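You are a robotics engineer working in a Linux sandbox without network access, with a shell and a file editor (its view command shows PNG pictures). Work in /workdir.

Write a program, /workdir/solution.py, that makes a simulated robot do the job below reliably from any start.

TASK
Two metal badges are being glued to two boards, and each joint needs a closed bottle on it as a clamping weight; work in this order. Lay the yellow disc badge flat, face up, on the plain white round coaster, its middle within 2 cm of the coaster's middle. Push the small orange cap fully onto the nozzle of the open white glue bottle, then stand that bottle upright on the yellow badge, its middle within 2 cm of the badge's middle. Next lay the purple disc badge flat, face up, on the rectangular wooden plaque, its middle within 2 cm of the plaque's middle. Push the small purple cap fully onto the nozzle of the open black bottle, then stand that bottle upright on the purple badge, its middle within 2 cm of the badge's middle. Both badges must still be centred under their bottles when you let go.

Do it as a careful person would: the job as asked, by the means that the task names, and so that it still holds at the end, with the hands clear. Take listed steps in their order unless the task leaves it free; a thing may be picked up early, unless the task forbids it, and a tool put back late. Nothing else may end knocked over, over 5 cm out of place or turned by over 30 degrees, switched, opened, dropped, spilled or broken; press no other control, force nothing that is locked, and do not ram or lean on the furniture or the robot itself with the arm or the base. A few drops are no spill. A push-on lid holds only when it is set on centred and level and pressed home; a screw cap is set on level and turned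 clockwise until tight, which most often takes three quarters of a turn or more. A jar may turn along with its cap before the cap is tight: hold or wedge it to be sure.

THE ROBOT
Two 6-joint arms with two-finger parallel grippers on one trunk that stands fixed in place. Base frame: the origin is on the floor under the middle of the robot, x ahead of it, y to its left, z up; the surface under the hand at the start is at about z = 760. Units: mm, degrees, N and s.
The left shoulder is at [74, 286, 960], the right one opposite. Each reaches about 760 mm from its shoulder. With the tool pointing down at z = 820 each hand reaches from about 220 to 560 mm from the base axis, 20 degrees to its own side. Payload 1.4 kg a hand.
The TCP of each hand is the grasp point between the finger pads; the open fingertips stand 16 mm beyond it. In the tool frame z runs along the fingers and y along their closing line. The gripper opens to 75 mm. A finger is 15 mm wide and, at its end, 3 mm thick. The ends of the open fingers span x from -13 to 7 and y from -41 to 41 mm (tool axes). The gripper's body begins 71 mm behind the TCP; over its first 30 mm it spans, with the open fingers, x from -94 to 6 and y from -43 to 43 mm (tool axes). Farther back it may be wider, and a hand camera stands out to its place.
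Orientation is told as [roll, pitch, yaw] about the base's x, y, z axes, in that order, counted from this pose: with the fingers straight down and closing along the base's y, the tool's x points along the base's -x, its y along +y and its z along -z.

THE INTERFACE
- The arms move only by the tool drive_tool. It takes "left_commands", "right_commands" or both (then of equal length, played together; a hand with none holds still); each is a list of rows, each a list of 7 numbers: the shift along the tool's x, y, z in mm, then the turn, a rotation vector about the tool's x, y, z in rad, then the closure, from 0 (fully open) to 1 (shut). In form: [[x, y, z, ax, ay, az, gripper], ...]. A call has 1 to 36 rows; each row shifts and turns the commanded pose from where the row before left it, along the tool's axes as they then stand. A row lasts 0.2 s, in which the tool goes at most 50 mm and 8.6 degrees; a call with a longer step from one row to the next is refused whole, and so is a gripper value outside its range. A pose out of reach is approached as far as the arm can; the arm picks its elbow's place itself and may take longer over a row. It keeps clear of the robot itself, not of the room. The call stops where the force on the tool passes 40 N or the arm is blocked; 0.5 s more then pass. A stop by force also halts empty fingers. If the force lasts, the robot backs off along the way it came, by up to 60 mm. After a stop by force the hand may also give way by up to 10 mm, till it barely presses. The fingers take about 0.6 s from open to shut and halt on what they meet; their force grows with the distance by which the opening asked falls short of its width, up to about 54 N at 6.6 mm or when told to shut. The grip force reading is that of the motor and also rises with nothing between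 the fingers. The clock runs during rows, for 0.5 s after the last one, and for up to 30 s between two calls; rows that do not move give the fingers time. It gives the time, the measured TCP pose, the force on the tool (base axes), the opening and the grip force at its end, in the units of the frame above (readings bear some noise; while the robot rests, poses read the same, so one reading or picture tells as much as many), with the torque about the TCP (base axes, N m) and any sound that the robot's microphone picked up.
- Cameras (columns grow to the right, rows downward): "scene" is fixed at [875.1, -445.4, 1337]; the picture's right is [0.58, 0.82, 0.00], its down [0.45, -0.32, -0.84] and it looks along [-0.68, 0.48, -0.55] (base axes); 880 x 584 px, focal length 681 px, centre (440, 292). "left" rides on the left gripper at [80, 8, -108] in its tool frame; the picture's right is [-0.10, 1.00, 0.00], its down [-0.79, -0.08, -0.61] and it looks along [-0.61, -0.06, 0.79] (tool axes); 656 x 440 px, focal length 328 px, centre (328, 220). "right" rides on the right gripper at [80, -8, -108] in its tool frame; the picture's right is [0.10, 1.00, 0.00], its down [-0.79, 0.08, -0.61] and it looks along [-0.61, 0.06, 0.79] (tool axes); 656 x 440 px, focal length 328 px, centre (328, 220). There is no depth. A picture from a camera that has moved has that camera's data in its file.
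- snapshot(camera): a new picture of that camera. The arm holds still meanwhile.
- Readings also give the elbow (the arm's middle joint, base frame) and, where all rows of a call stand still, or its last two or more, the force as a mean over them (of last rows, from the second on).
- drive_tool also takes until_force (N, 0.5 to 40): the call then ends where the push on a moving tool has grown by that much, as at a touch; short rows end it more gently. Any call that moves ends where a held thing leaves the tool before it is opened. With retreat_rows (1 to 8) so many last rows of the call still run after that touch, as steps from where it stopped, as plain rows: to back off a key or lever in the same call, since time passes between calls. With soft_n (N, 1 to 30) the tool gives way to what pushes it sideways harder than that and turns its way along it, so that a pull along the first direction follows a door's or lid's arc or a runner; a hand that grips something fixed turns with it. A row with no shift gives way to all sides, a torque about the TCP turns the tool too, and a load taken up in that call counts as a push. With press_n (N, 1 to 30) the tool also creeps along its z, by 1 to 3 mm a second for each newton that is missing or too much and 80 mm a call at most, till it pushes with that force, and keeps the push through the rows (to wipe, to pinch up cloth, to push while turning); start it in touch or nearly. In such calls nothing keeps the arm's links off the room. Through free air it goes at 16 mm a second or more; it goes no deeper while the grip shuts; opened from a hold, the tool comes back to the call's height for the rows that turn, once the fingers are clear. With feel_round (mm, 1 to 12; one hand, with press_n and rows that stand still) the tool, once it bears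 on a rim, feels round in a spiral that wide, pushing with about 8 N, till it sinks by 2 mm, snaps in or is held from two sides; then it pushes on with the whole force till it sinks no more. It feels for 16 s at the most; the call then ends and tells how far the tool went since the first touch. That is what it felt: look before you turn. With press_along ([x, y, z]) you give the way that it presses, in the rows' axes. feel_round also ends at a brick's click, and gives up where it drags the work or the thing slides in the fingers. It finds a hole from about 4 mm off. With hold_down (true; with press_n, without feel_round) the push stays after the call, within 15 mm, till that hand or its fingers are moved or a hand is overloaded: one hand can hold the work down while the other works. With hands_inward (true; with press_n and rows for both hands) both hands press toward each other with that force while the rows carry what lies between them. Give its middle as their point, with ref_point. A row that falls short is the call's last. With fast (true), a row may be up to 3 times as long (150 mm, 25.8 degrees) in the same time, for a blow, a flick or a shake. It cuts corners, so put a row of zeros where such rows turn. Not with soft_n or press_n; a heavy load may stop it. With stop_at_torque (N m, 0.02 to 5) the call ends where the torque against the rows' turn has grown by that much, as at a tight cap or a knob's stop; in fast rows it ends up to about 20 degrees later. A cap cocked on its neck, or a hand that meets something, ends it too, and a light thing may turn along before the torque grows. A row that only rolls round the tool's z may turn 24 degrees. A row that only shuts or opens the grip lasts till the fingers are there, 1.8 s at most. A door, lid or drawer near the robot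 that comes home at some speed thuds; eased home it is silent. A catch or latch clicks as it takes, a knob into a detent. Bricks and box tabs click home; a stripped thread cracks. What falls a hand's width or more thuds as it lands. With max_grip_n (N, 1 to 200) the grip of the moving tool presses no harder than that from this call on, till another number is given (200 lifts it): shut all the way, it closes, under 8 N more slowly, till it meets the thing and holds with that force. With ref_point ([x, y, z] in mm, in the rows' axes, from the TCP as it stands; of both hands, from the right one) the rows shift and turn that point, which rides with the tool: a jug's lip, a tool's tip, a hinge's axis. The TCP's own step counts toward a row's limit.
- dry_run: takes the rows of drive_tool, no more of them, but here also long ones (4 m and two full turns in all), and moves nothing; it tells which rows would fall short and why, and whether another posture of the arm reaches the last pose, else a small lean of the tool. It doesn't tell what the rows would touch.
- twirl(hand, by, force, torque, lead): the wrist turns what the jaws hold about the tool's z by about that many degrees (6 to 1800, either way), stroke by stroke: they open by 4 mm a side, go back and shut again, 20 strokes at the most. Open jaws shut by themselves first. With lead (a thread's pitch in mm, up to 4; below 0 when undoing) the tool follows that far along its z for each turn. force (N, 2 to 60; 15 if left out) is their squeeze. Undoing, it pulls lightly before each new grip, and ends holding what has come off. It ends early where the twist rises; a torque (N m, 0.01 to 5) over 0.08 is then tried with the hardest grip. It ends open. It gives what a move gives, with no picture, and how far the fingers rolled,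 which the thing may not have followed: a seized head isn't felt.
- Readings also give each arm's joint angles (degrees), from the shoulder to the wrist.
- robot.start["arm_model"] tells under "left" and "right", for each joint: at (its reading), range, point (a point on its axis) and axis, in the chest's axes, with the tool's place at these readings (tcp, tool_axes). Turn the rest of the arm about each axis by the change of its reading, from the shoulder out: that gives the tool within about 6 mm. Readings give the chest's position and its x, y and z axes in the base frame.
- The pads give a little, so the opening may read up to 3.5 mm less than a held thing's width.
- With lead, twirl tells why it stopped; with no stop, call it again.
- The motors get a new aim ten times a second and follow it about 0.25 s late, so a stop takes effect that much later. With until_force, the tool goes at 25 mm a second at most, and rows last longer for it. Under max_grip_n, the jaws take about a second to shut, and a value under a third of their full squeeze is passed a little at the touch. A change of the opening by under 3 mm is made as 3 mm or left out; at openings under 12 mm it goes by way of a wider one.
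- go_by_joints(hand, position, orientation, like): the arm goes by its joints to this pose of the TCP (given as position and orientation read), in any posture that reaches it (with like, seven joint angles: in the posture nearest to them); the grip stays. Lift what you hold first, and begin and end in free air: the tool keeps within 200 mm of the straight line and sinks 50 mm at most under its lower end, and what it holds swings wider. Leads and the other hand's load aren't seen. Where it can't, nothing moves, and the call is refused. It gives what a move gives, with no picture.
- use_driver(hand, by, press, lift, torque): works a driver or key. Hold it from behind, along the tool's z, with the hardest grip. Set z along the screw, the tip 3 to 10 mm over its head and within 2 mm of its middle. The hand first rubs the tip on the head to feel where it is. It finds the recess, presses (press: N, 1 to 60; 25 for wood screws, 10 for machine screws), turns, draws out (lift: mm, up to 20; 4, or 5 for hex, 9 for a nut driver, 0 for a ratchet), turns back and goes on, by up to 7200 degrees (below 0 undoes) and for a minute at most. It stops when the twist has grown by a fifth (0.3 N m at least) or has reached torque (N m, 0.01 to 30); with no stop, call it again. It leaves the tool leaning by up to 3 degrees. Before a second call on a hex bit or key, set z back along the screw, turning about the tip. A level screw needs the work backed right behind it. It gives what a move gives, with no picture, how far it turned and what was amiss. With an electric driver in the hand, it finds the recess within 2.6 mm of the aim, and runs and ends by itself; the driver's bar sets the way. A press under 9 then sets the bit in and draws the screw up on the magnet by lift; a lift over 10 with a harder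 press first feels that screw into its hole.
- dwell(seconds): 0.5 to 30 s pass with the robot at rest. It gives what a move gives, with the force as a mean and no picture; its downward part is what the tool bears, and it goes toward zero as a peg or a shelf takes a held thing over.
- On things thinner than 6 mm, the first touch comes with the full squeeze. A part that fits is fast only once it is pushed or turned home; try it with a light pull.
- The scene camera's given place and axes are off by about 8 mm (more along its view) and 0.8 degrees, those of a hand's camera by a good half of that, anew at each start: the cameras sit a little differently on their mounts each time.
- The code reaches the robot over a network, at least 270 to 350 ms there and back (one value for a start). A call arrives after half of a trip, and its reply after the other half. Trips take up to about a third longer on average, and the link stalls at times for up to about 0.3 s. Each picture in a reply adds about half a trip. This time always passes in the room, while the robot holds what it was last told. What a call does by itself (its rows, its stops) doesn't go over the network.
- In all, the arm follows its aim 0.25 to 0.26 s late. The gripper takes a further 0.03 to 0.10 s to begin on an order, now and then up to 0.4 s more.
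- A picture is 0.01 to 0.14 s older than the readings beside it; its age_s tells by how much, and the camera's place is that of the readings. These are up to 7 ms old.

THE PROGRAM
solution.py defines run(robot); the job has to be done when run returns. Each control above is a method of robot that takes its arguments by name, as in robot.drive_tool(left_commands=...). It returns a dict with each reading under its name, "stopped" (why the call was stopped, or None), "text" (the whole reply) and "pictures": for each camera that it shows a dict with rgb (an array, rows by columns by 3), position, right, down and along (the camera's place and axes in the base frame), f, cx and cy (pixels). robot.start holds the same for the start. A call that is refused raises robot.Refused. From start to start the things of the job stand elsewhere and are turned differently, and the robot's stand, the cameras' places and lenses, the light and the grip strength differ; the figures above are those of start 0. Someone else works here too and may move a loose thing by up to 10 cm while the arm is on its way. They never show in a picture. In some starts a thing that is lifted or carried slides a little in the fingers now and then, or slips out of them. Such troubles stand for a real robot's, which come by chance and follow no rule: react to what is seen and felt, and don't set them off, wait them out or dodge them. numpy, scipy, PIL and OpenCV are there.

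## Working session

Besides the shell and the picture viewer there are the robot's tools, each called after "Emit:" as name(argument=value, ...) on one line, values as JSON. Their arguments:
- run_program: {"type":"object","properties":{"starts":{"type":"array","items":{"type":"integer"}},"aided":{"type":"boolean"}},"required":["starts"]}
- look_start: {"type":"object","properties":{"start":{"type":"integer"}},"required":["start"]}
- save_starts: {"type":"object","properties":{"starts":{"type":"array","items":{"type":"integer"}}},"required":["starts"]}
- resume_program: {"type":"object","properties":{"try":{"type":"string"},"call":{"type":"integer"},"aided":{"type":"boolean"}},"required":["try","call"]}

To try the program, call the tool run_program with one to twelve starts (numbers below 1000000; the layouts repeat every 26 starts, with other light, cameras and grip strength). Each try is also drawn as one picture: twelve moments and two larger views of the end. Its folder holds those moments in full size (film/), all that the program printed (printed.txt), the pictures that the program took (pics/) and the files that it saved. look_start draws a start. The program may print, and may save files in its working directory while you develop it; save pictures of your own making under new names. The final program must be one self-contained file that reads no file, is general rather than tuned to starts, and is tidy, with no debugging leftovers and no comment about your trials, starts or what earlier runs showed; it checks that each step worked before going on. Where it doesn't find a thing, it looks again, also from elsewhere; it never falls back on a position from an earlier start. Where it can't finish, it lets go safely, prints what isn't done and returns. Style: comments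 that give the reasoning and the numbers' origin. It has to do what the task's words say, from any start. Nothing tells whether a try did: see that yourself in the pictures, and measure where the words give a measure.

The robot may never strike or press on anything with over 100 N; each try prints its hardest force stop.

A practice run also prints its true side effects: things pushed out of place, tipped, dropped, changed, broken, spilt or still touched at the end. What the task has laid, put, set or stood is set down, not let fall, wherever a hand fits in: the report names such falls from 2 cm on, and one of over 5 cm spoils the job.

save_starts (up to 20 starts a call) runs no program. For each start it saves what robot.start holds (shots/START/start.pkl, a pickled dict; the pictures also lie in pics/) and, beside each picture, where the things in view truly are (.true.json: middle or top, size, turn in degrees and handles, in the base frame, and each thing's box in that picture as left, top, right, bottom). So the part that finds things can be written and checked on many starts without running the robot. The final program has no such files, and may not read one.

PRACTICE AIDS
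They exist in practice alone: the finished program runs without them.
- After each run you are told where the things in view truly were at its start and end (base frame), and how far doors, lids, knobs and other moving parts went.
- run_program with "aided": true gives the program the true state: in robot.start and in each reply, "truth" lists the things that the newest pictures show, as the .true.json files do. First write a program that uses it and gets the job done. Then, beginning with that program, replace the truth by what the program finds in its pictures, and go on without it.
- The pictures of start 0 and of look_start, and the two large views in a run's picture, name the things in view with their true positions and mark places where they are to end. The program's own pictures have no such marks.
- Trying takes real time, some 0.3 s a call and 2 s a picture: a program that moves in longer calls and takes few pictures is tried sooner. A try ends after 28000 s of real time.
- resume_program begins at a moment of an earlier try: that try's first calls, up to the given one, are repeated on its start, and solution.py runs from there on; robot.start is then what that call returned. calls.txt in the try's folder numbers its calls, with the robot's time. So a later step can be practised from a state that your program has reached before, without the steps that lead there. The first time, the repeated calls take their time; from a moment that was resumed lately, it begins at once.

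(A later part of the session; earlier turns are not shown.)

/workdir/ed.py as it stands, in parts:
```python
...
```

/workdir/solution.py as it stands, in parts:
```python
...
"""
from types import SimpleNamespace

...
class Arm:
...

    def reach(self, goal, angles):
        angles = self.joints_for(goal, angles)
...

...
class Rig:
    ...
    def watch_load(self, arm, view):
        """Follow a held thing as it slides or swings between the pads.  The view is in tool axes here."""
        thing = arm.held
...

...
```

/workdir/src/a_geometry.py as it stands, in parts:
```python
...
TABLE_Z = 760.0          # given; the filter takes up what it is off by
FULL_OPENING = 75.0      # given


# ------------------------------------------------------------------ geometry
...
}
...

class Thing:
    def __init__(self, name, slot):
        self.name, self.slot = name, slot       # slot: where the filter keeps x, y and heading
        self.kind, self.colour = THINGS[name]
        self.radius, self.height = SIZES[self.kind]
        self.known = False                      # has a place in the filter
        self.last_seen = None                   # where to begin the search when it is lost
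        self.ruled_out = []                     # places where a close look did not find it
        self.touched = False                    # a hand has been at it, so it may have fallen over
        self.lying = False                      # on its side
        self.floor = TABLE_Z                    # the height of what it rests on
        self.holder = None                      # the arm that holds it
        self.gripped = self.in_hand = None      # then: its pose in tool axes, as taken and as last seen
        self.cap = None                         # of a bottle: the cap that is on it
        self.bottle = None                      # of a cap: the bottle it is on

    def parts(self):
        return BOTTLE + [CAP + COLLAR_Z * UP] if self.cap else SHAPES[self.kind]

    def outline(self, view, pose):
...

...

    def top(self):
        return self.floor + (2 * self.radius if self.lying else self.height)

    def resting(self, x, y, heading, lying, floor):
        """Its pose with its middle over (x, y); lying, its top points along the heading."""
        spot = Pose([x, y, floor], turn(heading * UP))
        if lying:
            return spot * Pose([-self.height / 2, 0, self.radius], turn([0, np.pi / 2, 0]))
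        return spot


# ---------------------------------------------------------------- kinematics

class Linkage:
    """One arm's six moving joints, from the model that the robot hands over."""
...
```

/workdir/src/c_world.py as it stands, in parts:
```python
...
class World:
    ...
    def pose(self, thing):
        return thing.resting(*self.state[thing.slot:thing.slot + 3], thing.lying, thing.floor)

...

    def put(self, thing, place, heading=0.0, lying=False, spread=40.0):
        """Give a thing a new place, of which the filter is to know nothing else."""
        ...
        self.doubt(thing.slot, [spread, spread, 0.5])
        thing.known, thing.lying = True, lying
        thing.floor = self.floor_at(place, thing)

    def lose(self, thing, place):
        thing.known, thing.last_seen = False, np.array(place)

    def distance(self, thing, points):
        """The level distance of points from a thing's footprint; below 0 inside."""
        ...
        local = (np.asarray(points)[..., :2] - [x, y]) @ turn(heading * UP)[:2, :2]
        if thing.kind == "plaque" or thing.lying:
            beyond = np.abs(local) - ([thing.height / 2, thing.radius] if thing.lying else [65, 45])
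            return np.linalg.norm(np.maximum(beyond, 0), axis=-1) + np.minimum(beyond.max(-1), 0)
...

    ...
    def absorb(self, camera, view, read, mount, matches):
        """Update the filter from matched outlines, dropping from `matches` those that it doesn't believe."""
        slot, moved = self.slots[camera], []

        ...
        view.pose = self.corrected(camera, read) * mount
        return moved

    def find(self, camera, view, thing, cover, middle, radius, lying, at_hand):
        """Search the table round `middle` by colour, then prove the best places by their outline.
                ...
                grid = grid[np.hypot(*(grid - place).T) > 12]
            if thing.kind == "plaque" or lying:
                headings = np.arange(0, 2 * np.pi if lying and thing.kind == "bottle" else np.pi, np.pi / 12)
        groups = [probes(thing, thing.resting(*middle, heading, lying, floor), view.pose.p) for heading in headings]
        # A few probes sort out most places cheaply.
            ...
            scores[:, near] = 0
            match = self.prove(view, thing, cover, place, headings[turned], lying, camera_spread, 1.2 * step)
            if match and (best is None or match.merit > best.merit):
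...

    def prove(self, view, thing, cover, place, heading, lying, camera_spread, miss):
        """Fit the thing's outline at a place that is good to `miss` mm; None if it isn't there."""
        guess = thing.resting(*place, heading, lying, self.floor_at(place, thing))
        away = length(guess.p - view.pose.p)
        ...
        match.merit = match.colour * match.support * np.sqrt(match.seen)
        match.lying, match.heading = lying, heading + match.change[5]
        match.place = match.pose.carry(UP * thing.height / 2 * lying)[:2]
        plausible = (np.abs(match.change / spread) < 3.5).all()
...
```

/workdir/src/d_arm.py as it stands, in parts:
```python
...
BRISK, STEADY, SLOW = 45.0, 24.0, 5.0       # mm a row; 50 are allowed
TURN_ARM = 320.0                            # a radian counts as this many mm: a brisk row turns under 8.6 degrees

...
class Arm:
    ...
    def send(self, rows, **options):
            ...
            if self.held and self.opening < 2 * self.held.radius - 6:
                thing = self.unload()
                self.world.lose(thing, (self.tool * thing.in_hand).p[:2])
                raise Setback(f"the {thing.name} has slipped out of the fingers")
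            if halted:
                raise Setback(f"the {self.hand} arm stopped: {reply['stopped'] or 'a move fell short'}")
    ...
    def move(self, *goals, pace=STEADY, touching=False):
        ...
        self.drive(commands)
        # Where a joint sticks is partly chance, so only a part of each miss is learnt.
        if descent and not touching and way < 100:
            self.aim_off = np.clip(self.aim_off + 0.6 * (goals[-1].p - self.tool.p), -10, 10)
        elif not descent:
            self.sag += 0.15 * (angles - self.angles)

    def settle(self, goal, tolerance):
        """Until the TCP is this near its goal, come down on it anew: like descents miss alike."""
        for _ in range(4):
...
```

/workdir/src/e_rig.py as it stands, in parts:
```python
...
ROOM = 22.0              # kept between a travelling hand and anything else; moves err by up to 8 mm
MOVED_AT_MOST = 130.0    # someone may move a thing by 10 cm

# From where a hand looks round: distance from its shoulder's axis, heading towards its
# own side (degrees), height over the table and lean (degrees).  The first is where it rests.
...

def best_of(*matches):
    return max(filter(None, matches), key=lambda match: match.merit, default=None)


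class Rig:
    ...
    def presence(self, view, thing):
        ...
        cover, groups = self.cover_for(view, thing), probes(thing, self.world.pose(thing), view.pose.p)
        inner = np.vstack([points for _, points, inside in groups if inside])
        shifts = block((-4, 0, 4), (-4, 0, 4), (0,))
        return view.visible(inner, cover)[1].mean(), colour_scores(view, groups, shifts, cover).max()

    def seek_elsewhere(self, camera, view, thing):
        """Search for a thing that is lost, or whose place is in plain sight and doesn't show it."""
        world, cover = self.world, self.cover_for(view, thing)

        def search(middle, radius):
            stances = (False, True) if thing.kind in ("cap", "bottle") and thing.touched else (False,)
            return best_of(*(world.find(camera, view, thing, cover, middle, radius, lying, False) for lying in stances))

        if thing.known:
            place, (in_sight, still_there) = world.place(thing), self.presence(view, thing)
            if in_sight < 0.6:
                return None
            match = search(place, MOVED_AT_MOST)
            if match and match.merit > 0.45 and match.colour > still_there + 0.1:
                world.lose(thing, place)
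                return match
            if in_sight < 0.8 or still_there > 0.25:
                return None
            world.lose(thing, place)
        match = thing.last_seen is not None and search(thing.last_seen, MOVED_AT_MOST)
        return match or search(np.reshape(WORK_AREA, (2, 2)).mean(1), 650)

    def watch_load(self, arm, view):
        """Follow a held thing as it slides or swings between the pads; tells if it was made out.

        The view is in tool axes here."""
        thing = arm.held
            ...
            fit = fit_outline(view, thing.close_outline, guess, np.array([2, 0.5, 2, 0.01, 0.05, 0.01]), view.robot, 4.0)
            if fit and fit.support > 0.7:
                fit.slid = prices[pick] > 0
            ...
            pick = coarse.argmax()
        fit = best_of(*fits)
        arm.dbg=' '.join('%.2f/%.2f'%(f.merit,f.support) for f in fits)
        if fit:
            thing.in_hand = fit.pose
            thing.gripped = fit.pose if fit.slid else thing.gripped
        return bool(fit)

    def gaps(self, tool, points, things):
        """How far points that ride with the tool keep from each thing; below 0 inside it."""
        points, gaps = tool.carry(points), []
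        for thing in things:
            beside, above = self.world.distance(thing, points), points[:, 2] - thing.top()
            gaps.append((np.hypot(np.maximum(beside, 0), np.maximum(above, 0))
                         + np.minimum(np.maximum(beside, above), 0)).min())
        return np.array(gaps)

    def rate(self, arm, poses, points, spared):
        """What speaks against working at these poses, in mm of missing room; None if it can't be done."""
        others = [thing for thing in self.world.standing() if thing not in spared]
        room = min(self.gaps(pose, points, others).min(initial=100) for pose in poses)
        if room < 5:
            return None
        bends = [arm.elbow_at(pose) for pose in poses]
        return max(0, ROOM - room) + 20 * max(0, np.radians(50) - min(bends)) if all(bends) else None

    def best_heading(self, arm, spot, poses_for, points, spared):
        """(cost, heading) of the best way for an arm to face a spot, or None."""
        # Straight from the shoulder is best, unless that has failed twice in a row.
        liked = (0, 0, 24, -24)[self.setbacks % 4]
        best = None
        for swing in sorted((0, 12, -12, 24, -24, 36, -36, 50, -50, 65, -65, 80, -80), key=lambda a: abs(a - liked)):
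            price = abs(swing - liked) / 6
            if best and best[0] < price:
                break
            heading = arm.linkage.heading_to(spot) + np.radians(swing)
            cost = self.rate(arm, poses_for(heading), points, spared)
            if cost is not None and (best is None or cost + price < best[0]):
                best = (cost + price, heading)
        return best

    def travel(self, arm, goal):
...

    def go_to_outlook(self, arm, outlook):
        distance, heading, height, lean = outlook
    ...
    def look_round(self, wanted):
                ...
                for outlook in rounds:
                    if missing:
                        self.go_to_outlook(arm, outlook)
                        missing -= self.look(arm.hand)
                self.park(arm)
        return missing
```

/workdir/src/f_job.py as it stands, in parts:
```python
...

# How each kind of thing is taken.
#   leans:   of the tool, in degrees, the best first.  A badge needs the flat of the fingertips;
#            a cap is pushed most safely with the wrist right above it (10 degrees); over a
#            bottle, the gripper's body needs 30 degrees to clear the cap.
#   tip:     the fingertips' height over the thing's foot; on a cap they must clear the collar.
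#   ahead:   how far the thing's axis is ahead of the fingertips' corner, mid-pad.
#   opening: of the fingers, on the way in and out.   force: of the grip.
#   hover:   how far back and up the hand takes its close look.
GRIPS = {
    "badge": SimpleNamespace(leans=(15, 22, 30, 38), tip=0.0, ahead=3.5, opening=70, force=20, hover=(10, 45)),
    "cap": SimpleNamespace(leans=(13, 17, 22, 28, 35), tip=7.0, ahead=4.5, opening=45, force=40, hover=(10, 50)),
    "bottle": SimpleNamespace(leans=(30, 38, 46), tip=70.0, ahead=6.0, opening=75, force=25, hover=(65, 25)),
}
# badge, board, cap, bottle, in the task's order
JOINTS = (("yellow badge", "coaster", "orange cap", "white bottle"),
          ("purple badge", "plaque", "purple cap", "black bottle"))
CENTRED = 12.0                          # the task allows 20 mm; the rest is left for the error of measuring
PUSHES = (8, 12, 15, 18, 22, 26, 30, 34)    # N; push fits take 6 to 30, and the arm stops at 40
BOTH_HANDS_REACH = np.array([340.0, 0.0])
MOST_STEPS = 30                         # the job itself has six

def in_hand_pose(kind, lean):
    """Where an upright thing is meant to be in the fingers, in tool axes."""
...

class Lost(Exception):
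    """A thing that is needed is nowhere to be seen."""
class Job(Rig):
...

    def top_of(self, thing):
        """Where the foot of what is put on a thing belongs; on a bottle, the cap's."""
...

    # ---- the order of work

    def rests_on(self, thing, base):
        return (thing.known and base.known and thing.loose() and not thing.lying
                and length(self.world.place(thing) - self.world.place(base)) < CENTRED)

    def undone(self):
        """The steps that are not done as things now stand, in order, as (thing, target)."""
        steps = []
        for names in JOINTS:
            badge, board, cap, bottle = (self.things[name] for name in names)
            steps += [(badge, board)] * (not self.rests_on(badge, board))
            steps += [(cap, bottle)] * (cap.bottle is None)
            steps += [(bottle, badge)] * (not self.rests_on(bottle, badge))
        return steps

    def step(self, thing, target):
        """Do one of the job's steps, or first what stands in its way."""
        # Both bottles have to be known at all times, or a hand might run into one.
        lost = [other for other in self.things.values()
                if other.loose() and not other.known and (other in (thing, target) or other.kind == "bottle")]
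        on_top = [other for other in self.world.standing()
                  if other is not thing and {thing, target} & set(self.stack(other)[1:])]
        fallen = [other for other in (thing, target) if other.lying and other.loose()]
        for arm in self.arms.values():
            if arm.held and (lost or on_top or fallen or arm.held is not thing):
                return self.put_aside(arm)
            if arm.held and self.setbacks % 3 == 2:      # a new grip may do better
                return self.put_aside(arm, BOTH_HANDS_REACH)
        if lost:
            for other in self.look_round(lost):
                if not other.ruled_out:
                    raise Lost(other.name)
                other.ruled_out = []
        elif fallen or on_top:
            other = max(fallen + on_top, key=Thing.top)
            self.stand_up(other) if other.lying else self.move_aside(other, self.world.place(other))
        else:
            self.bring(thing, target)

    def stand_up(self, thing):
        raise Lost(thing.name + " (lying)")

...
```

```bash
cd /workdir; cp -r src src_v2; python3 - <<'EOF'
from ed import *
# ---------------- geometry
between('a',"class Thing:","    def parts(self):",'''class Thing:
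    def __init__(self, name, slot):
        self.name, self.slot = name, slot       # slot: where the filter keeps x, y and heading
        self.kind, self.colour = THINGS[name]
        self.radius, self.height = SIZES[self.kind]
        self.known = False                      # has a place in the filter
        self.last_seen = None                   # where to begin the search when it is lost
        self.ruled_out = []                     # places where a close look did not find it
        self.touched = False                    # a hand has been at it, so it may have fallen over
        self.tumbled = False                    # of a cap: it has fallen, so either end may be up
        self.tip = 0.0                          # LYING if it is on its side
        self.floor = TABLE_Z                    # the height of what it rests on
        self.holder = None                      # the arm that holds it
        self.gripped = self.in_hand = None      # then: its pose in tool axes, after the last slide and as last seen
        self.slide = 0.0                        # and how far it has slid in this grip
        self.cap = None                         # of a bottle: the cap that is on it
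        self.bottle = None                      # of a cap: the bottle it is on

''')
between('a',"    def top(self):","# ---------------------------------------------------------------- kinematics",'''    def top(self):
        return self.floor + (2 * self.radius if self.tip else self.height)

    def resting(self, x, y, heading, tip, floor):
        """Its pose on a floor with its middle over (x, y) and its top tipped towards the heading."""
        axes = turn(heading * UP) @ turn([0, tip, 0])
        rise = self.radius * abs(np.sin(tip)) + self.height / 2 * abs(np.cos(tip))
        return Pose([x, y, floor + rise] - axes[:, 2] * self.height / 2, axes)

    def middle(self, pose):
        return pose.carry(UP * self.height / 2)


''')
sub('a','FULL_OPENING = 75.0      # given\n','FULL_OPENING = 75.0      # given\nLYING = np.pi / 2        # how far a thing on its side is tipped\n')
# ---------------- world
s=open('src/c_world.py').read()
s=s.replace('thing.lying, thing.floor','thing.tip, thing.floor').replace('or thing.lying','or thing.tip').replace('if thing.lying else','if thing.tip else')
s=s.replace('heading=0.0, lying=False,','heading=0.0, tip=0.0,').replace('thing.known, thing.lying = True, lying','thing.known, thing.tip = True, tip')
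s=s.replace('radius, lying, at_hand','radius, tip, at_hand').replace('"plaque" or lying:','"plaque" or tip:').replace('if lying and thing.kind','if tip and thing.kind').replace('heading, lying, floor','heading, tip, floor')
s=s.replace('headings[turned], lying,','headings[turned], tip,').replace('heading, lying, camera','heading, tip, camera').replace('heading, lying, self.floor','heading, tip, self.floor').replace('match.lying, match.heading = lying,','match.tip, match.heading = tip,')
s=s.replace('match.pose.carry(UP * thing.height / 2 * lying)[:2]','(thing.middle(match.pose) if tip else match.pose.p)[:2]')
s=s.replace('slot, moved = self.slots[camera], []','slot, moved = self.slots[camera], []').replace('        return moved\n','')
s=s.replace('''    def lose(self, thing, place):
        thing.known, thing.last_seen = False, np.array(place)
''','''    def lose(self, thing, place):
        thing.known, thing.last_seen = False, np.array(place)
        self.state[thing.slot:thing.slot + 2] = place
''')
s=s.replace('''    def put(self, thing''','''    def obstacles(self):
        """What a hand must keep clear of; a bottle that is lost from sight may still be where it was."""
        return [thing for thing in self.things.values()
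                if thing.loose() and (thing.known or thing.kind == "bottle" and thing.last_seen is not None)]

    def put(self, thing''')
assert 'lying' not in s.replace('Lying',''),[l for l in s.split('\n') if 'lying' in l]
open('src/c_world.py','w').write(s)
# ---------------- arm
sub('d','''        # Where a joint sticks is partly chance, so only a part of each miss is learnt.
        if descent and not touching and way < 100:
            self.aim_off = np.clip(self.aim_off + 0.6 * (goals[-1].p - self.tool.p), -10, 10)
        elif not descent:''','''        # Where a joint sticks is partly chance, so only a part of each miss is learnt.
        miss = self.tool.p - goals[-1].p
        if descent and not touching and miss[2] > HELD_UP:
            self.aim_off[:] = 0
            raise HeldUp(f"something holds the {self.hand} hand up", miss[2])
        if descent and not touching and way < 100:
            self.aim_off = np.clip(self.aim_off - 0.6 * miss, -8, 8)
        elif not descent:''')
sub('d','TURN_ARM = 320.0 ','HELD_UP = 7.5                               # in free air a descent ends within 5 mm of its aim\nTURN_ARM = 320.0 ')
sub('d','''                thing = self.unload()
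                self.world.lose(thing, (self.tool * thing.in_hand).p[:2])
''','''                thing = self.unload()
                thing.tumbled = thing.kind == "cap"
                self.world.lose(thing, thing.middle(self.tool * thing.in_hand)[:2])
''')
EOF
python3 - <<'EOF'
import re,subprocess,numpy as np,glob
M=[]
for f in glob.glob('/tmp/r[0-9]*.txt'):
    for l in open(f):
        m=re.match(r'\s*(\d+) . t\d+ n\d+ (\S+) tcp .*miss \[([^\]]*)\]',l)
        if m and 'lower' not in m[2]:
            v=np.array(m[3].split(),float)
            if abs(v[2])>4: print(f,m[1],m[2],v)
EOF
```

```text
/tmp/r1.txt 47 push_on/move [-1.2  0.4 -4.3]
/tmp/r11.txt 129 take/move [1.2 0.1 8.1]
/tmp/r11.txt 140 set_down/move [ 6.4 -4.4 10.7]
/tmp/r11.txt 142 set_down/settle/move [ 9.6 -7.1 11. ]
/tmp/r11.txt 143 set_down/settle/move [ 2.6 -1.6 11.8]
/tmp/r11.txt 144 set_down/settle/move [ 2.6 -0.9 12. ]
/tmp/r11.txt 145 set_down/settle/move [ 3.  -1.1 12. ]
/tmp/r11.txt 153 move_aside/take/travel/move [-10.7   9.  -12.2]
/tmp/r11.txt 155 move_aside/take/settle/move [-10.2   8.3  -9.4]
/tmp/r11.txt 156 move_aside/take/settle/move [-4.1  3.8 -5.3]
/tmp/r8.txt 17 set_down/travel/move [ 1.1 -0.7  4.1]
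/tmp/r10.txt 62 set_down/move [ 6.8 -3.1 13.3]
/tmp/r10.txt 64 set_down/settle/move [14.7 -4.1 10.3]
/tmp/r10.txt 65 set_down/settle/move [ 7.1 -3.8 10.1]
/tmp/r10.txt 66 set_down/settle/move [ 2.3 -2.1  9.9]
/tmp/r10.txt 67 set_down/settle/move [ 2.4 -1.   9.4]
/tmp/r10.txt 76 take/travel/move [-11.2   7.3 -10.8]
/tmp/r10.txt 78 take/settle/move [-10.9   7.4  -9.4]
```

```bash
cd /workdir; python3 - <<'EOF'
from ed import *
sub('d','raise HeldUp(f"something holds the {self.hand} hand up", miss[2])','raise Setback(f"something holds the {self.hand} hand up")')
# ---------------- rig
s=open('src/e_rig.py').read()
s=s.replace('match.lying','match.tip').replace('thing.lying','thing.tip')
open('src/e_rig.py','w').write(s)
sub('e','''        inner = np.vstack([points for _, points, inside in groups if inside])
        shifts = block((-4, 0, 4), (-4, 0, 4), (0,))
        return view.visible(inner, cover)[1].mean(), colour_scores(view, groups, shifts, cover).max()
''','''        in_sight = min(view.visible(points, cover)[1].mean() for _, points, inside in groups if inside)
        return in_sight, colour_scores(view, groups, block((-4, 0, 4), (-4, 0, 4), (0,)), cover).max()
''')
between('e',"    def seek_elsewhere","    def watch_load",'''    def seek_elsewhere(self, camera, view, thing):
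        """Search for a thing that is lost or has not shown at its place."""
        world, cover = self.world, self.cover_for(view, thing)

        def search(middle, radius, merit):
            tips = (0.0, LYING) if thing.kind in ("cap", "bottle") and thing.touched else (0.0,)
            match = best_of(*(world.find(camera, view, thing, cover, middle, radius, tip, False) for tip in tips))
            return match if match and match.merit > merit else None

        if thing.known:
            place, (in_sight, still_there) = world.place(thing), self.presence(view, thing)
            match = search(place, MOVED_AT_MOST, FAIR_MATCH if in_sight > 0.6 else GOOD_MATCH)
            if match and match.colour > still_there + 0.1:
                world.lose(thing, place)
                return match
            covered = any(other.kind == "bottle" and other is not thing and world.distance(other, place) < 0
                          for other in world.obstacles())
            if covered or in_sight < 0.8 or still_there > 0.15:
                return None
            world.lose(thing, place)
        match = thing.last_seen is not None and search(thing.last_seen, MOVED_AT_MOST, 0)
        return match or search(np.reshape(WORK_AREA, (2, 2)).mean(1), 650, FAIR_MATCH)

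''')
sub('e','MOVED_AT_MOST = 130.0    # someone may move a thing by 10 cm\n','''MOVED_AT_MOST = 130.0    # someone may move a thing by 10 cm
FAIR_MATCH, GOOD_MATCH = 0.45, 0.6     # merits; look-alikes among the clutter stay below the first
''')
between('e',"        fit = best_of(*fits)","    def go_to_outlook",'''        fit = best_of(*fits)
        arm.last_fit = fit
        if fit and fit.slid:
            thing.slide += length((fit.pose.p - thing.gripped.p)) + 0
            thing.gripped = fit.pose
        if fit:
            thing.in_hand = fit.pose

    def gaps(self, tool, points, things):
        """How far points that ride with the tool keep from each thing, and last from the table."""
        points, gaps = tool.carry(points), []
        for thing in things:
            beside, above = self.world.distance(thing, points), points[:, 2] - thing.top()
            gaps.append((np.hypot(np.maximum(beside, 0), np.maximum(above, 0))
                         + np.minimum(np.maximum(beside, above), 0)).min())
        return np.array(gaps + [points[:, 2].min() - TABLE_Z])

    def rate(self, arm, poses, points, spared):
        """What speaks against working at these poses, in mm of missing room; None if it can't be done."""
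        others = [thing for thing in self.world.obstacles() if thing not in spared]
        behind_fingers = surface_points(gripper_parts(0)[-1:] + CAMERA_AND_WRIST)
        room = min(min(self.gaps(pose, points, others)[:-1].min(initial=100), *self.gaps(pose, behind_fingers, spared))
                   for pose in poses)
        if room < 5:
            return None
        bends = [arm.elbow_at(pose) for pose in poses]
        return max(0, ROOM - room) + 20 * max(0, np.radians(50) - min(bends)) if all(bends) else None

    def best_heading(self, arm, spot, poses_for, points, spared, crosswise=False):
        """(cost, heading) of the best way for an arm to face a spot, or None."""
        # Straight from the shoulder is best, unless that has failed twice in a row.
        liked = (0, 0, 24, -24)[self.setbacks % 4]
        prices = {swing: (SWINGS[-1] - abs(swing) if crosswise else abs(swing - liked)) / 6 for swing in SWINGS}
        best = None
        for swing in sorted(prices, key=prices.get):
            if best and best[0] < prices[swing]:
                break
            heading = arm.linkage.heading_to(spot) + np.radians(swing)
            cost = self.rate(arm, poses_for(heading), points, spared)
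            if cost is not None and (best is None or cost + prices[swing] < best[0]):
                best = (cost + prices[swing], heading)
        return best

    def travel(self, arm, goal):
        """Go to a pose on the lowest route that keeps clear of everything: straight, or up, over and down."""
        start, points, things = arm.tool, surface_points(arm.hand_parts()), self.world.obstacles()
        # What is close at either end may stay that close, but only on the way up or down.
        need = np.minimum(ROOM, np.minimum(self.gaps(start, points, things), self.gaps(goal, points, things))) - 3

        def between(first, last):
            return [first.towards(last, part) for part in np.linspace(0, 1, 3 + int(way_between(first, last) / 15))]

        def clear(first, last, need):
            return all((self.gaps(pose, points, things) >= need).all() for pose in between(first, last))

        def routes():
            yield [start, goal]
            for z in np.arange(max(start.p[2], goal.p[2]), TABLE_Z + 330, 15):
                up, over = (end if z < end.p[2] + 1 else arm.drawn_in(end.moved((z - end.p[2]) * UP))
                            for end in (start, goal))
                if up and over and clear(start, up, need) and clear(over, goal, need):
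                    yield [up, over]
                    yield [up, arm.at_ease(up.towards(over, 0.5).p), over]

        for route in routes():
            legs = list(zip(route, route[1:]))
            if (all(clear(*leg, np.maximum(need, 8)) for leg in legs)
                    and arm.can_follow([pose for leg in legs for pose in between(*leg)[::2]])):
                corners = [corner for corner in route if corner not in (start, goal)]
                return arm.move(*corners, goal, pace=STEADY if arm.held else BRISK)
        raise Setback(f"the {arm.hand} hand has no free way")

''')
sub('e','''            thing.slide += length((fit.pose.p - thing.gripped.p)) + 0
''','''            change = fit.pose * thing.gripped.inverse()
            thing.slide += length(change.p) + 20 * length(turn_of(change.axes))      # at the end of a pad
''')
sub('e','''"""Follow a held thing as it slides or swings between the pads; tells if it was made out.

        The view is in tool axes here."""''','''"""Follow a held thing as it slides or swings between the pads.  The view is in tool axes here."""''')
sub('e','fit and fit.support > 0.7:','fit and fit.support > 0.6:')
sub('e','''

def best_of(''','''# By how many degrees a hand may face to the side of the line from its shoulder.
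SWINGS = sorted((0, 12, -12, 24, -24, 36, -36, 50, -50, 65, -65, 80, -80, 95, -95, -108, 108), key=abs)


def best_of(''')
sub('e','''                    if missing:
                        self.go_to_outlook(arm, outlook)
                        missing -= self.look(arm.hand)
''','''                    if missing:
                        self.go_to_outlook(arm, outlook)
                        missing -= self.look(arm.hand)
                    if missing and outlook != OUTLOOKS[0]:      # the arm at rest may have been in the way
                        missing -= self.look("scene")
''')
sub('d','''    def reach(self, goal, angles):''','''    def at_ease(self, point):
        """The pose at a point that is farthest from the wrist's limits."""
        return Pose(point, tool_axes(self.linkage.heading_to(point), np.radians(25)))

    def can_follow(self, poses):
        angles = self.angles
        for pose in poses:
            before, angles = angles, self.joints_for(pose, angles)
            # Poses some 30 mm apart need only small turns, unless the arm would have to flip over.
            if angles is None or pose is not poses[0] and np.abs(angles - before).max() > np.radians(30):
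                return False
        return True

    def reach(self, goal, angles):''')

# ---------------- job
between('f',"# How each kind","# badge, board, cap, bottle",'''# How each kind of thing is taken.
#   leans:   of the tool, in degrees, the best first.  A badge needs the flat of the fingertips;
#            a cap is pushed most safely with the wrist right above it (10 degrees); over a
#            bottle, the gripper's body needs 30 degrees to clear the cap.  What has fallen is taken
#            with the most lean that keeps the camera off the table, to be tipped up the farthest.
#   height:  of the fingertips over what the thing rests on; on a cap they must clear the collar.
#   ahead:   how far the thing's middle is ahead of the fingertips' corner, mid-pad.
#   opening: of the fingers, on the way in and out.   force: of the grip.
#   hover:   how far back and up the hand takes its close look.
#   play:    how far the thing may slide before it is better put down and taken anew.
Grip = namedtuple("Grip", "leans height ahead opening force hover play")
GRIPS = {
    "badge": Grip((15, 22, 30, 38), 0.0, 3.5, 70, 20, (10, 45), 12),
    "cap": Grip((13, 17, 22, 28, 35), 7.0, 4.5, 45, 40, (10, 50), 5),
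    "bottle": Grip((30, 38, 46), 70.0, 6.0, 75, 25, (65, 25), 12),
    "fallen cap": Grip((40, 34), 0.0, 1.0, 45, 30, (25, 40), 12),
    "fallen bottle": Grip((40, 34), 12.0, 2.0, 75, 30, (30, 60), 20),
}
''')
between('f',"def in_hand_pose","class Lost",'''def grip_for(thing, tip):
    return GRIPS[("fallen " if abs(tip) > LYING / 2 or thing.tumbled else "") + thing.kind]


def upright_tips(thing):
    """How far a thing may be left tipped and still settle on its foot: well under half of
    what topples it, which is 23 degrees for a bottle and 30 for a cap."""
    return np.radians({"bottle": (0, -8, 8), "cap": (0, -6, 6, -12, 12), "badge": (0, -10, 10, -25, 25)}[thing.kind])


def in_hand_pose(thing, lean, tip=0.0):
    """Where a thing is meant to be in the fingers, in tool axes."""
    grip, axes = grip_for(thing, tip), tool_axes(0, np.radians(lean))
    return Pose([-grip.ahead, 0, grip.height] - axes @ FINGERTIP, axes).inverse() * thing.resting(0, 0, 0, tip, 0)


def holding(thing, in_hand, spot, heading, tip=0.0):
    """The tool's pose at which a thing in the fingers rests on a point."""
    return thing.resting(spot[0], spot[1], heading, tip, spot[2]) * in_hand.inverse()


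def hovering(grip, pose):
    back, up = grip.hover
    forward = np.cross(pose.axes[:, 1], UP)
    return pose.moved(up * UP - back * forward * np.sign(forward @ pose.axes[:, 2]))


''')
sub('a','from types import SimpleNamespace','from collections import namedtuple\nfrom itertools import islice, product\nfrom types import SimpleNamespace')
between('f',"    def top_of","    # ---- the order of work",'''    def spot_of(self, thing):
        return np.r_[self.world.place(thing), thing.floor]

    def top_of(self, thing):
        """Where the foot of what is put on a thing belongs; on a bottle, the cap's."""
        return self.spot_of(thing) + UP * (COLLAR_Z if thing.kind == "bottle" else thing.height)

    def stack(self, thing):
        """A thing and those it rests on."""
        return [thing] + [other for other in self.world.standing() if other is not thing
                          and other.top() <= thing.floor and self.world.distance(other, self.world.place(thing)) < 0]

    def plan_end(self, arm, thing, in_hand, spot, spared, tip=0.0, heading=None):
        """(cost, heading) for taking a thing at a point or putting it there, or None."""
        grip = grip_for(thing, tip)
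        points = surface_points(gripper_parts(grip.opening) + CAMERA_AND_WRIST + arm.load_parts())

        def poses(heading):
            pose = holding(thing, in_hand, spot, heading, tip)
            return [hovering(grip, pose), pose]

        if heading is None:
            # A thing laid down with its top away from the hand is turned across, to be taken from its top next.
            return self.best_heading(arm, spot, poses, points, spared, crosswise=tip > LYING / 2)
        cost = self.rate(arm, poses(heading), points, spared)
        return None if cost is None else (cost, heading)

    def plan(self, thing, spot, spared):
        """(arm, grip, heading) for taking a thing so that it can be put on a point, or None."""
        plans = []
        for arm in self.arms.values():
            for rank, lean in enumerate(GRIPS[thing.kind].leans):
                if plans and 4 * rank > min(plan[0] for plan in plans):
                    break
                in_hand = in_hand_pose(thing, lean)
                take = self.plan_end(arm, thing, in_hand, self.spot_of(thing), self.stack(thing)[1:])
                put = take and self.plan_end(arm, thing, in_hand, spot, spared)
                if put:
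                    plans.append((take[0] + put[0] + 4 * rank, arm, in_hand, take[1]))
        return min(plans, key=lambda plan: plan[0])[1:] if plans else None

    def free_spots(self, thing, near):
        """Points on bare table with room for a thing and the fingers, the nearest first."""
        # The table's edges aren't known, but it does reach round all places where things have stood.
        places = [self.world.place(other) for other in self.world.standing()]
        places += [other.taken_from for other in self.things.values() if other.taken_from is not None]
        low, high = np.min(places, 0) - 40, np.max(places, 0) + 40
        offsets = block(np.arange(-280, 281, 40), np.arange(-280, 281, 40), (0,))
        disc = np.vstack([lathe((radius, 0))[::4] for radius in (10, thing.radius + 25)])

        def bare(view, spot):
            pixels, seen = view.visible(spot + disc, view.robot)
            return seen.mean() > 0.7 and sample(view.classes["wood"], pixels[seen]).mean() > 0.85

        for spot in np.r_[near, TABLE_Z] + offsets[np.linalg.norm(offsets, axis=1).argsort(kind="stable")]:
            if ((low < spot[:2]).all() and (spot[:2] < high).all()
                    and all(self.world.distance(other, spot) > thing.radius + 25
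                            for other in self.world.obstacles() if other is not thing)
                    and (np.array_equal(spot[:2], thing.taken_from) or any(bare(view, spot) for view in self.views.values()))):
                yield spot

    # ---- single actions

    def unmoved(self, thing, before):
        if not thing.known:
            raise Setback(f"the {thing.name} is not where it was")
        if length(self.world.place(thing) - before) > 15:
            raise Setback(f"the {thing.name} has been moved")

    def see(self, arm, thing):
        """Look closely at a thing that the hand is about to work on."""
        before, tip = self.world.place(thing), thing.tip
        self.world.doubt(thing.slot, [1.5, 1.5])      # so that this picture outweighs those from afar
        found = thing in self.look(arm.hand) or (thing.known and thing in self.look(arm.hand))
        # Where its outline has failed to show twice, its colour at the known place has to do.
        if not found and not (thing.known and self.setbacks > 1 and self.presence(self.views[arm.hand], thing)[1] > 0.4):
            self.world.lose(thing, before)
            thing.ruled_out.append(before)
        self.unmoved(thing, before)
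        if thing.tip != tip:
            raise Setback(f"the {thing.name} has {'fallen over' if thing.tip else 'not fallen after all'}")

    def check_hold(self, arm):
        if arm.held.slide > grip_for(arm.held, arm.held.tip).play:
            raise Setback(f"the {arm.held.name} has slid in the fingers")

    def take(self, arm, thing, in_hand, heading, tip=0.0):
        """Grip a thing and lift it a little.  A lying one's top is ahead, or behind if `tip` is below 0."""
        grip = grip_for(thing, tip)

        def pose(up=0.0):
            along = self.world.heading(thing) + np.pi * (tip < 0) if tip else heading
            return holding(thing, in_hand, self.spot_of(thing) + up * UP, along, tip)

        for other in self.arms.values():
            if other is not arm:
                self.park(other)
        arm.open(grip.opening)
        self.travel(arm, hovering(grip, pose()))
        self.see(arm, thing)
        arm.settle(hovering(grip, pose()), 7.0)
        thing.touched = True
        above = 0.0 if grip.height else 4.0      # fingertips that go right down feel their way
        arm.move(pose(above))
        self.see(arm, thing)
        arm.settle(pose(above), 2.0 if thing.kind == "cap" else 3.0)
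        if above:
            self.lower(arm, pose())
        arm.relax()
        arm.shut(grip.force)
        if not -4.5 < arm.opening - 2 * thing.radius < 2.5:
            raise Setback(f"the fingers missed the {thing.name}")
        # The pads centre the thing and square it up; the rest stays as it was seen.
        seen = arm.tool.inverse() * self.world.pose(thing)
        axes = tool_axes(0, np.arctan2(-seen.axes[0, 2], -seen.axes[2, 2])).T
        thing.gripped = thing.in_hand = Pose(thing.middle(seen) * [1, 0, 1] - axes[:, 2] * thing.height / 2, axes)
        thing.taken_from, thing.slide = self.world.place(thing), 0.0
        arm.held, thing.holder = thing, arm
        arm.move(arm.tool.moved(22 * UP), pace=12)
        self.look(arm.hand)

    def lower(self, arm, pose, early=()):
        """Go down by `early` heights to a pose and on, 2 mm at a time, until something holds the hand up."""
        for up in (*early, -2, -4, -6, -8, -10):
            arm.move(pose.moved(up * UP), pace=SLOW, touching=True)
            # In free air the hand mostly rests within 2 mm of its aim, and always within 4.5.
            if arm.tool.p[2] - pose.p[2] - up > (2 if up < 0 else 4.5):
                return
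        raise Setback(f"the {arm.hand} hand meets nothing where it should")

    def set_down(self, arm, spot, tip, target=None):
        """Put what a hand holds on a thing or else on a point of the table, let go and draw back."""
        thing = arm.held
        way = self.plan_end(arm, thing, thing.in_hand, spot, self.stack(target) if target else [], tip)
        if way is None:
            return False

        def pose(up=0.0):
            point = self.top_of(target) if target else spot
            pose = holding(thing, thing.in_hand, point, way[1], tip)
            # After a slide the fingertips may stand out below the thing.
            lowest = pose.carry(np.vstack(gripper_parts(arm.opening)))[:, 2].min()
            return pose.moved((up + max(0, point[2] - lowest - 1)) * UP)

        if target:
            # A bottle hides the badge below it, so that is looked at from the side the hand comes from.
            side = pose().axes[:, 1] * np.sign(pose().axes[:, 1] @ (arm.tool.p - pose().p))
            self.travel(arm, pose(25).moved((50 * side - 12 * level(way[1])) * (thing.kind == "bottle")))
            self.see(arm, target)
            place = self.world.place(target)
            if length((arm.tool.p - pose().p)[:2]) > 8:
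                self.travel(arm, pose(22))
                self.look(arm.hand)
                self.unmoved(target, place)
            arm.move(pose(7))
            self.look(arm.hand)
            self.unmoved(target, place)
            arm.settle(pose(7), 3.5)
            self.lower(arm, pose())
        else:
            self.travel(arm, pose(25))
            self.look(arm.hand)
            self.lower(arm, pose(), early=(18, 12, 7, 2))
        arm.relax()
        lying = abs(tip) > LYING / 2
        self.world.put(arm.unload(), thing.middle(arm.tool * thing.in_hand)[:2], way[1] + np.pi * (tip < 0),
                       LYING * lying, spread=8)
        grip = grip_for(thing, tip)
        # Beside a badge the fingertips all but touch the board, and opening wide would drag it along.
        arm.open(arm.opening + 8 if thing.kind == "badge" else grip.opening)
        arm.move(hovering(grip, arm.tool))
        self.look(arm.hand)
        return True

    def put_aside(self, arm, near=None):
        """Put what a hand holds on bare table, if possible where it came from and on its foot."""
        thing = arm.held
        spots = list(islice(self.free_spots(thing, thing.taken_from if near is None else near), 25))
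        for tips in (upright_tips(thing), np.radians([-90, 90, -80, 80])):
            if any(self.set_down(arm, spot, tip) for spot, tip in product(spots, tips)):
                return
        raise Setback(f"there is no free spot for the {thing.name}")

    def push_on(self, arm, bottle):
        """Thread the held cap over the nozzle, then push harder and harder until it is heard to snap home."""
        cap = arm.held
        way = self.plan_end(arm, cap, cap.in_hand, self.top_of(bottle), [bottle])
        if way is None:
            return False

        def pose(up=0.0):
            return holding(cap, cap.in_hand, self.top_of(bottle) + up * UP, way[1])

        nozzle = NOZZLE_Z - COLLAR_Z
        self.travel(arm, pose(nozzle + 22))
        self.see(arm, bottle)
        self.check_hold(arm)
        bottle.touched = True
        arm.move(pose(nozzle + 7))
        self.see(arm, bottle)
        self.check_hold(arm)
        arm.settle(pose(nozzle + 7), 1.8)      # the nozzle's tip has 3.5 mm of play in the cap's mouth
        for up in (nozzle - 3, nozzle - 9, 6, 0):
            arm.move(pose(up), pace=SLOW, touching=True)
            if arm.tool.p[2] - pose(up).p[2] > 5:
                arm.move(pose(nozzle + 15))
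                raise Setback(f"the {cap.name} has caught on the nozzle")
        self.look(arm.hand)
        seat, snapped = arm.reach(pose(), arm.angles), False
        for force in PUSHES:
            arm.press(seat, cap.in_hand.p, force)
            if snapped:
                break
            snapped = "snap" in arm.heard       # one step more follows, to bed it on the collar
        arm.press(seat, cap.in_hand.p, 0)
        if not snapped:
            arm.move(pose(nozzle + 15), pace=SLOW)
            raise Setback(f"the {cap.name} did not snap home")
        arm.relax()
        arm.unload()
        cap.bottle, bottle.cap = bottle, cap
        arm.open(GRIPS["cap"].opening)
        arm.move(hovering(GRIPS["cap"], arm.tool))
        self.see(arm, bottle)
        return True

    def bring(self, thing, target):
        """Take a thing, unless it is in a hand already, and put it on its target."""
        print(f"Bringing the {thing.name} to the {target.name}.")
        if not thing.holder:
            plan = self.plan(thing, self.top_of(target), self.stack(target))
            if plan is None:
                return self.move_aside(thing, BOTH_HANDS_REACH)
            self.take(plan[0], thing, *plan[1:])
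            self.check_hold(plan[0])
        arm = thing.holder
        self.look("scene")
        self.unmoved(target, self.world.place(target))
        if thing.kind == "cap":
            done = self.push_on(arm, target)
        else:
            done = any(self.set_down(arm, self.top_of(target), tip, target) for tip in upright_tips(thing))
        if not done:
            self.put_aside(arm, BOTH_HANDS_REACH)

    def move_aside(self, thing, near):
        print(f"Moving the {thing.name} aside.")
        for spot in islice(self.free_spots(thing, near), 8):
            plan = self.plan(thing, spot, [])
            if plan:
                self.take(plan[0], thing, *plan[1:])
                return self.put_aside(plan[0], spot[:2])
        self.give_up_place(thing)

    def give_up_place(self, thing):
        """No hand can get at a thing; perhaps something else was taken for it."""
        thing.ruled_out.append(self.world.place(thing))
        self.world.lose(thing, self.world.place(thing))
        raise Setback(f"no hand can take the {thing.name}")

    def set_right(self, thing):
        """Take a thing that has fallen, and stand it on its foot or else lay it down turned for that.

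        The hand can tip by 80 degrees, from leaning forward to leaning back, so it
        stands up what it takes with the top behind."""
        print(f"Setting the {thing.name} right.")
        thing.tumbled, plans = thing.kind == "cap", []
        for arm, tip in product(self.arms.values(), (-LYING, LYING) if thing.tip else (0.0,)):
            for rank, lean in enumerate(grip_for(thing, tip).leans):
                in_hand = in_hand_pose(thing, lean, tip)
                heading = self.world.heading(thing) + np.pi * (tip < 0) if tip else None
                way = self.plan_end(arm, thing, in_hand, self.spot_of(thing), self.stack(thing)[1:], tip, heading)
                if way:
                    plans.append((way[0] + 10 * rank + 30 * (tip > 0), arm, in_hand, way[1], tip))
        if not plans:
            self.give_up_place(thing)
        arm, *how = min(plans, key=lambda plan: plan[0])[1:]
        self.take(arm, thing, *how)
        if thing.tumbled and self.wrong_way_round(arm):
            thing.gripped = thing.in_hand = thing.in_hand * Pose(thing.height * UP, turn([0, np.pi, 0]))
        thing.tumbled = False
        self.put_aside(arm)

    def wrong_way_round(self, arm):
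        return False

''')
sub('f','''self.spot_of(thing), self.stack(thing)[1:])
                put''','''self.spot_of(thing), self.stack(thing)[1:])
                put''')
sub('f','''        if heading is None:
            # A thing laid''','''        if heading is None:
            # A thing laid''')
s=open('src/f_job.py').read()
s=s.replace("return self.best_heading(arm, spot, poses, points, spared, crosswise","return self.best_heading(arm, spot, poses, points, spared + [thing], crosswise").replace("cost = self.rate(arm, poses(heading), points, spared)","cost = self.rate(arm, poses(heading), points, spared + [thing])")
open('src/f_job.py','w').write(s)
sub('e','*self.gaps(pose, behind_fingers, spared))','*self.gaps(pose, behind_fingers, boards))')
sub('e','''        behind_fingers = surface_points(gripper_parts(0)[-1:] + CAMERA_AND_WRIST)
''','''        boards = [thing for thing in spared if thing.kind in ("coaster", "plaque")]
''')
sub('e','behind_fingers','BEHIND_FINGERS')
sub('e','''# By how many degrees''','''BEHIND_FINGERS = surface_points(gripper_parts(0)[-1:] + CAMERA_AND_WRIST)
# By how many degrees''')
sub('a',"        self.ruled_out = [] ","        self.taken_from = None                  # where a hand has last taken it\n        self.ruled_out = [] ")
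between('f',"    def rests_on",'',"""    def rests_on(self, thing, base):
        return (thing.known and base.known and thing.loose() and not thing.tip
                and length(self.world.place(thing) - self.world.place(base)) < CENTRED)

    def undone(self):
        \"\"\"The steps that are not done as things now stand, in order, as (thing, target).\"\"\"
        steps = []
        for names in JOINTS:
            badge, board, cap, bottle = (self.things[name] for name in names)
            steps += [(badge, board)] * (not self.rests_on(badge, board))
            steps += [(cap, bottle)] * (cap.bottle is None)
            steps += [(bottle, badge)] * (not self.rests_on(bottle, badge))
        return steps

    def step(self, thing, target):
        \"\"\"Do one of the job's steps, or first what stands in its way.\"\"\"
        # Both bottles have to be known at all times, or a hand might run into one.
        lost = [other for other in self.things.values()
                if other.loose() and not other.known and (other in (thing, target) or other.kind == "bottle")]
        on_top = [other for other in self.world.standing()
                  if other is not thing and {thing, target} & set(self.stack(other)[1:])]
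        fallen = [other for other in (thing, target) if other.loose() and (other.tip or other.tumbled)]
        for arm in self.arms.values():
            if arm.held and (lost or on_top or fallen or arm.held is not thing
                             or thing.slide > grip_for(thing, thing.tip).play):
                return self.put_aside(arm)
            if arm.held and self.setbacks % 3 == 2:      # a new grip may do better
                return self.put_aside(arm, BOTH_HANDS_REACH)
        if lost:
            self.seek(lost)
        elif fallen or on_top:
            other = max(fallen + on_top, key=Thing.top)
            self.set_right(other) if other.tip or other.tumbled else self.move_aside(other, self.world.place(other))
        else:
            self.bring(thing, target)

    def seek(self, lost):
        \"\"\"Look round for lost things; failing that, where they were ruled out, and under the bottles.\"\"\"
        for thing in self.look_round(lost):
            covers = [other for other in self.world.standing() if thing.kind == "badge" and thing.last_seen is not None
                      and other.kind == "bottle" and other.floor > TABLE_Z
                      and self.world.distance(other, thing.last_seen) < MOVED_AT_MOST]
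            if thing.ruled_out:
                thing.ruled_out = []
            elif covers:
                return self.move_aside(covers[0], self.world.place(covers[0]))
            else:
                raise Lost(thing.name)

    def recover(self):
        \"\"\"After a setback: open empty hands, get them clear of the work and look again.\"\"\"
        for arm in self.arms.values():
            if arm.tool.p[2] < TABLE_Z + 220:
                if not arm.held:
                    arm.open(FULL_OPENING)
                    arm.move(arm.tool.moved(40 * UP))
                elif self.gaps(arm.tool, surface_points(arm.hand_parts()), self.world.obstacles()).min() < 15:
                    arm.move(arm.tool.moved(15 * UP))
                self.look(arm.hand)
        self.look("scene")

    def checked(self):
        \"\"\"With the hands clear, see once more that the boards and the bottles are where they belong.\"\"\"
        shown = [self.things[name] for names in JOINTS for name in names[1::2]]
        for thing in self.look_round(shown):
            self.world.lose(thing, self.world.place(thing))
        return not self.undone()

    def work(self):
        for camera in ("scene",) + HANDS:
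            self.look(camera, self.robot.start["pictures"][camera])
        trouble = False
        for _ in range(MOST_STEPS):
            try:
                if trouble:
                    trouble = False
                    self.recover()
                due = self.undone()
                if due:
                    self.step(*due[0])
                    if len(self.undone()) < len(due):
                        self.setbacks = 0
                elif self.checked():
                    return
            except Setback as why:
                print(f"Setback: {why}.")
                trouble, self.setbacks = True, self.setbacks + 1

    def wind_down(self):
        \"\"\"Set down what is still held, take the hands clear and say how the job stands.\"\"\"
        for arm in self.arms.values():
            for action in (self.put_aside, self.put_aside, self.park, self.park):
                try:
                    if bool(arm.held) == (action == self.put_aside):
                        action(arm)
                except Setback as why:
                    print(f"Setback: {why}.")
        for thing, target in self.undone():
            print(f"Not done: the {thing.name} is not on the {target.name}.")
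        if not self.undone():
            print("Done: both badges are centred on their boards, each under its closed bottle.")


def run(robot):
    job = Job(robot)
    try:
        job.work()
    except Lost as name:
        print(f"The {name} is nowhere to be seen.")
    job.wind_down()
""")
EOF
python3 build.py; python3 -m pyflakes solution.py 2>&1 | head; grep -n "lying\|\.tip\b" src/*.py | grep -v "thing.tip\|other.tip" | cut -c1-160; cat t_survey.py
```

```text
1677 lines
python3.13: No module named pyflakes
src/a_geometry.py:171:        self.tip = 0.0                          # LYING if it is on its side
src/a_geometry.py:202:        return self.floor + (2 * self.radius if self.tip else self.height)
src/c_world.py:209:        match.tip, match.heading = tip, heading + match.change[5]
src/e_rig.py:59:                    world.put(thing, match.place, match.heading, match.tip)
src/f_job.py:148:        if arm.held.slide > grip_for(arm.held, arm.held.tip).play:
src/f_job.py:152:        """Grip a thing and lift it a little.  A lying one's top is ahead, or behind if `tip` is below 0."""
src/f_job.py:229:        lying = abs(tip) > LYING / 2
src/f_job.py:231:                       LYING * lying, spread=8)
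from dev import *
exec(source())
from show import grid
from colors import alltruth
np.set_printoptions(precision=1,suppress=True,linewidth=190)
class Fake:
    def __init__(s,st): s.start=st
starts=list(map(int,sys.argv[1:])) or sorted(map(int,os.listdir('shots')))
for i in starts:
    s=pickle.load(open(f'shots/{i}/start.pkl','rb')); T={t['key']:np.array(t['centre'][:2]) for t in alltruth(i)}
    t0=time.time(); rig=Rig(Fake(s)); pass
    n=[]
    for c in ('scene','left','right'): n.append(len(rig.look(c,s['pictures'][c])))
    E={k:rig.world.place(t)-T[k] for k,t in rig.things.items() if t.known and k in T}
    m=np.median(list(E.values()),0)
    print(i,all(a.mount_found for a in rig.arms.values()),n,'off',m,'unknown',[k for k,t in rig.things.items() if not t.known],{k:(e-m).round(0).tolist() for k,e in E.items() if length(e-m)>3},'%.1fs'%(time.time()-t0))
```

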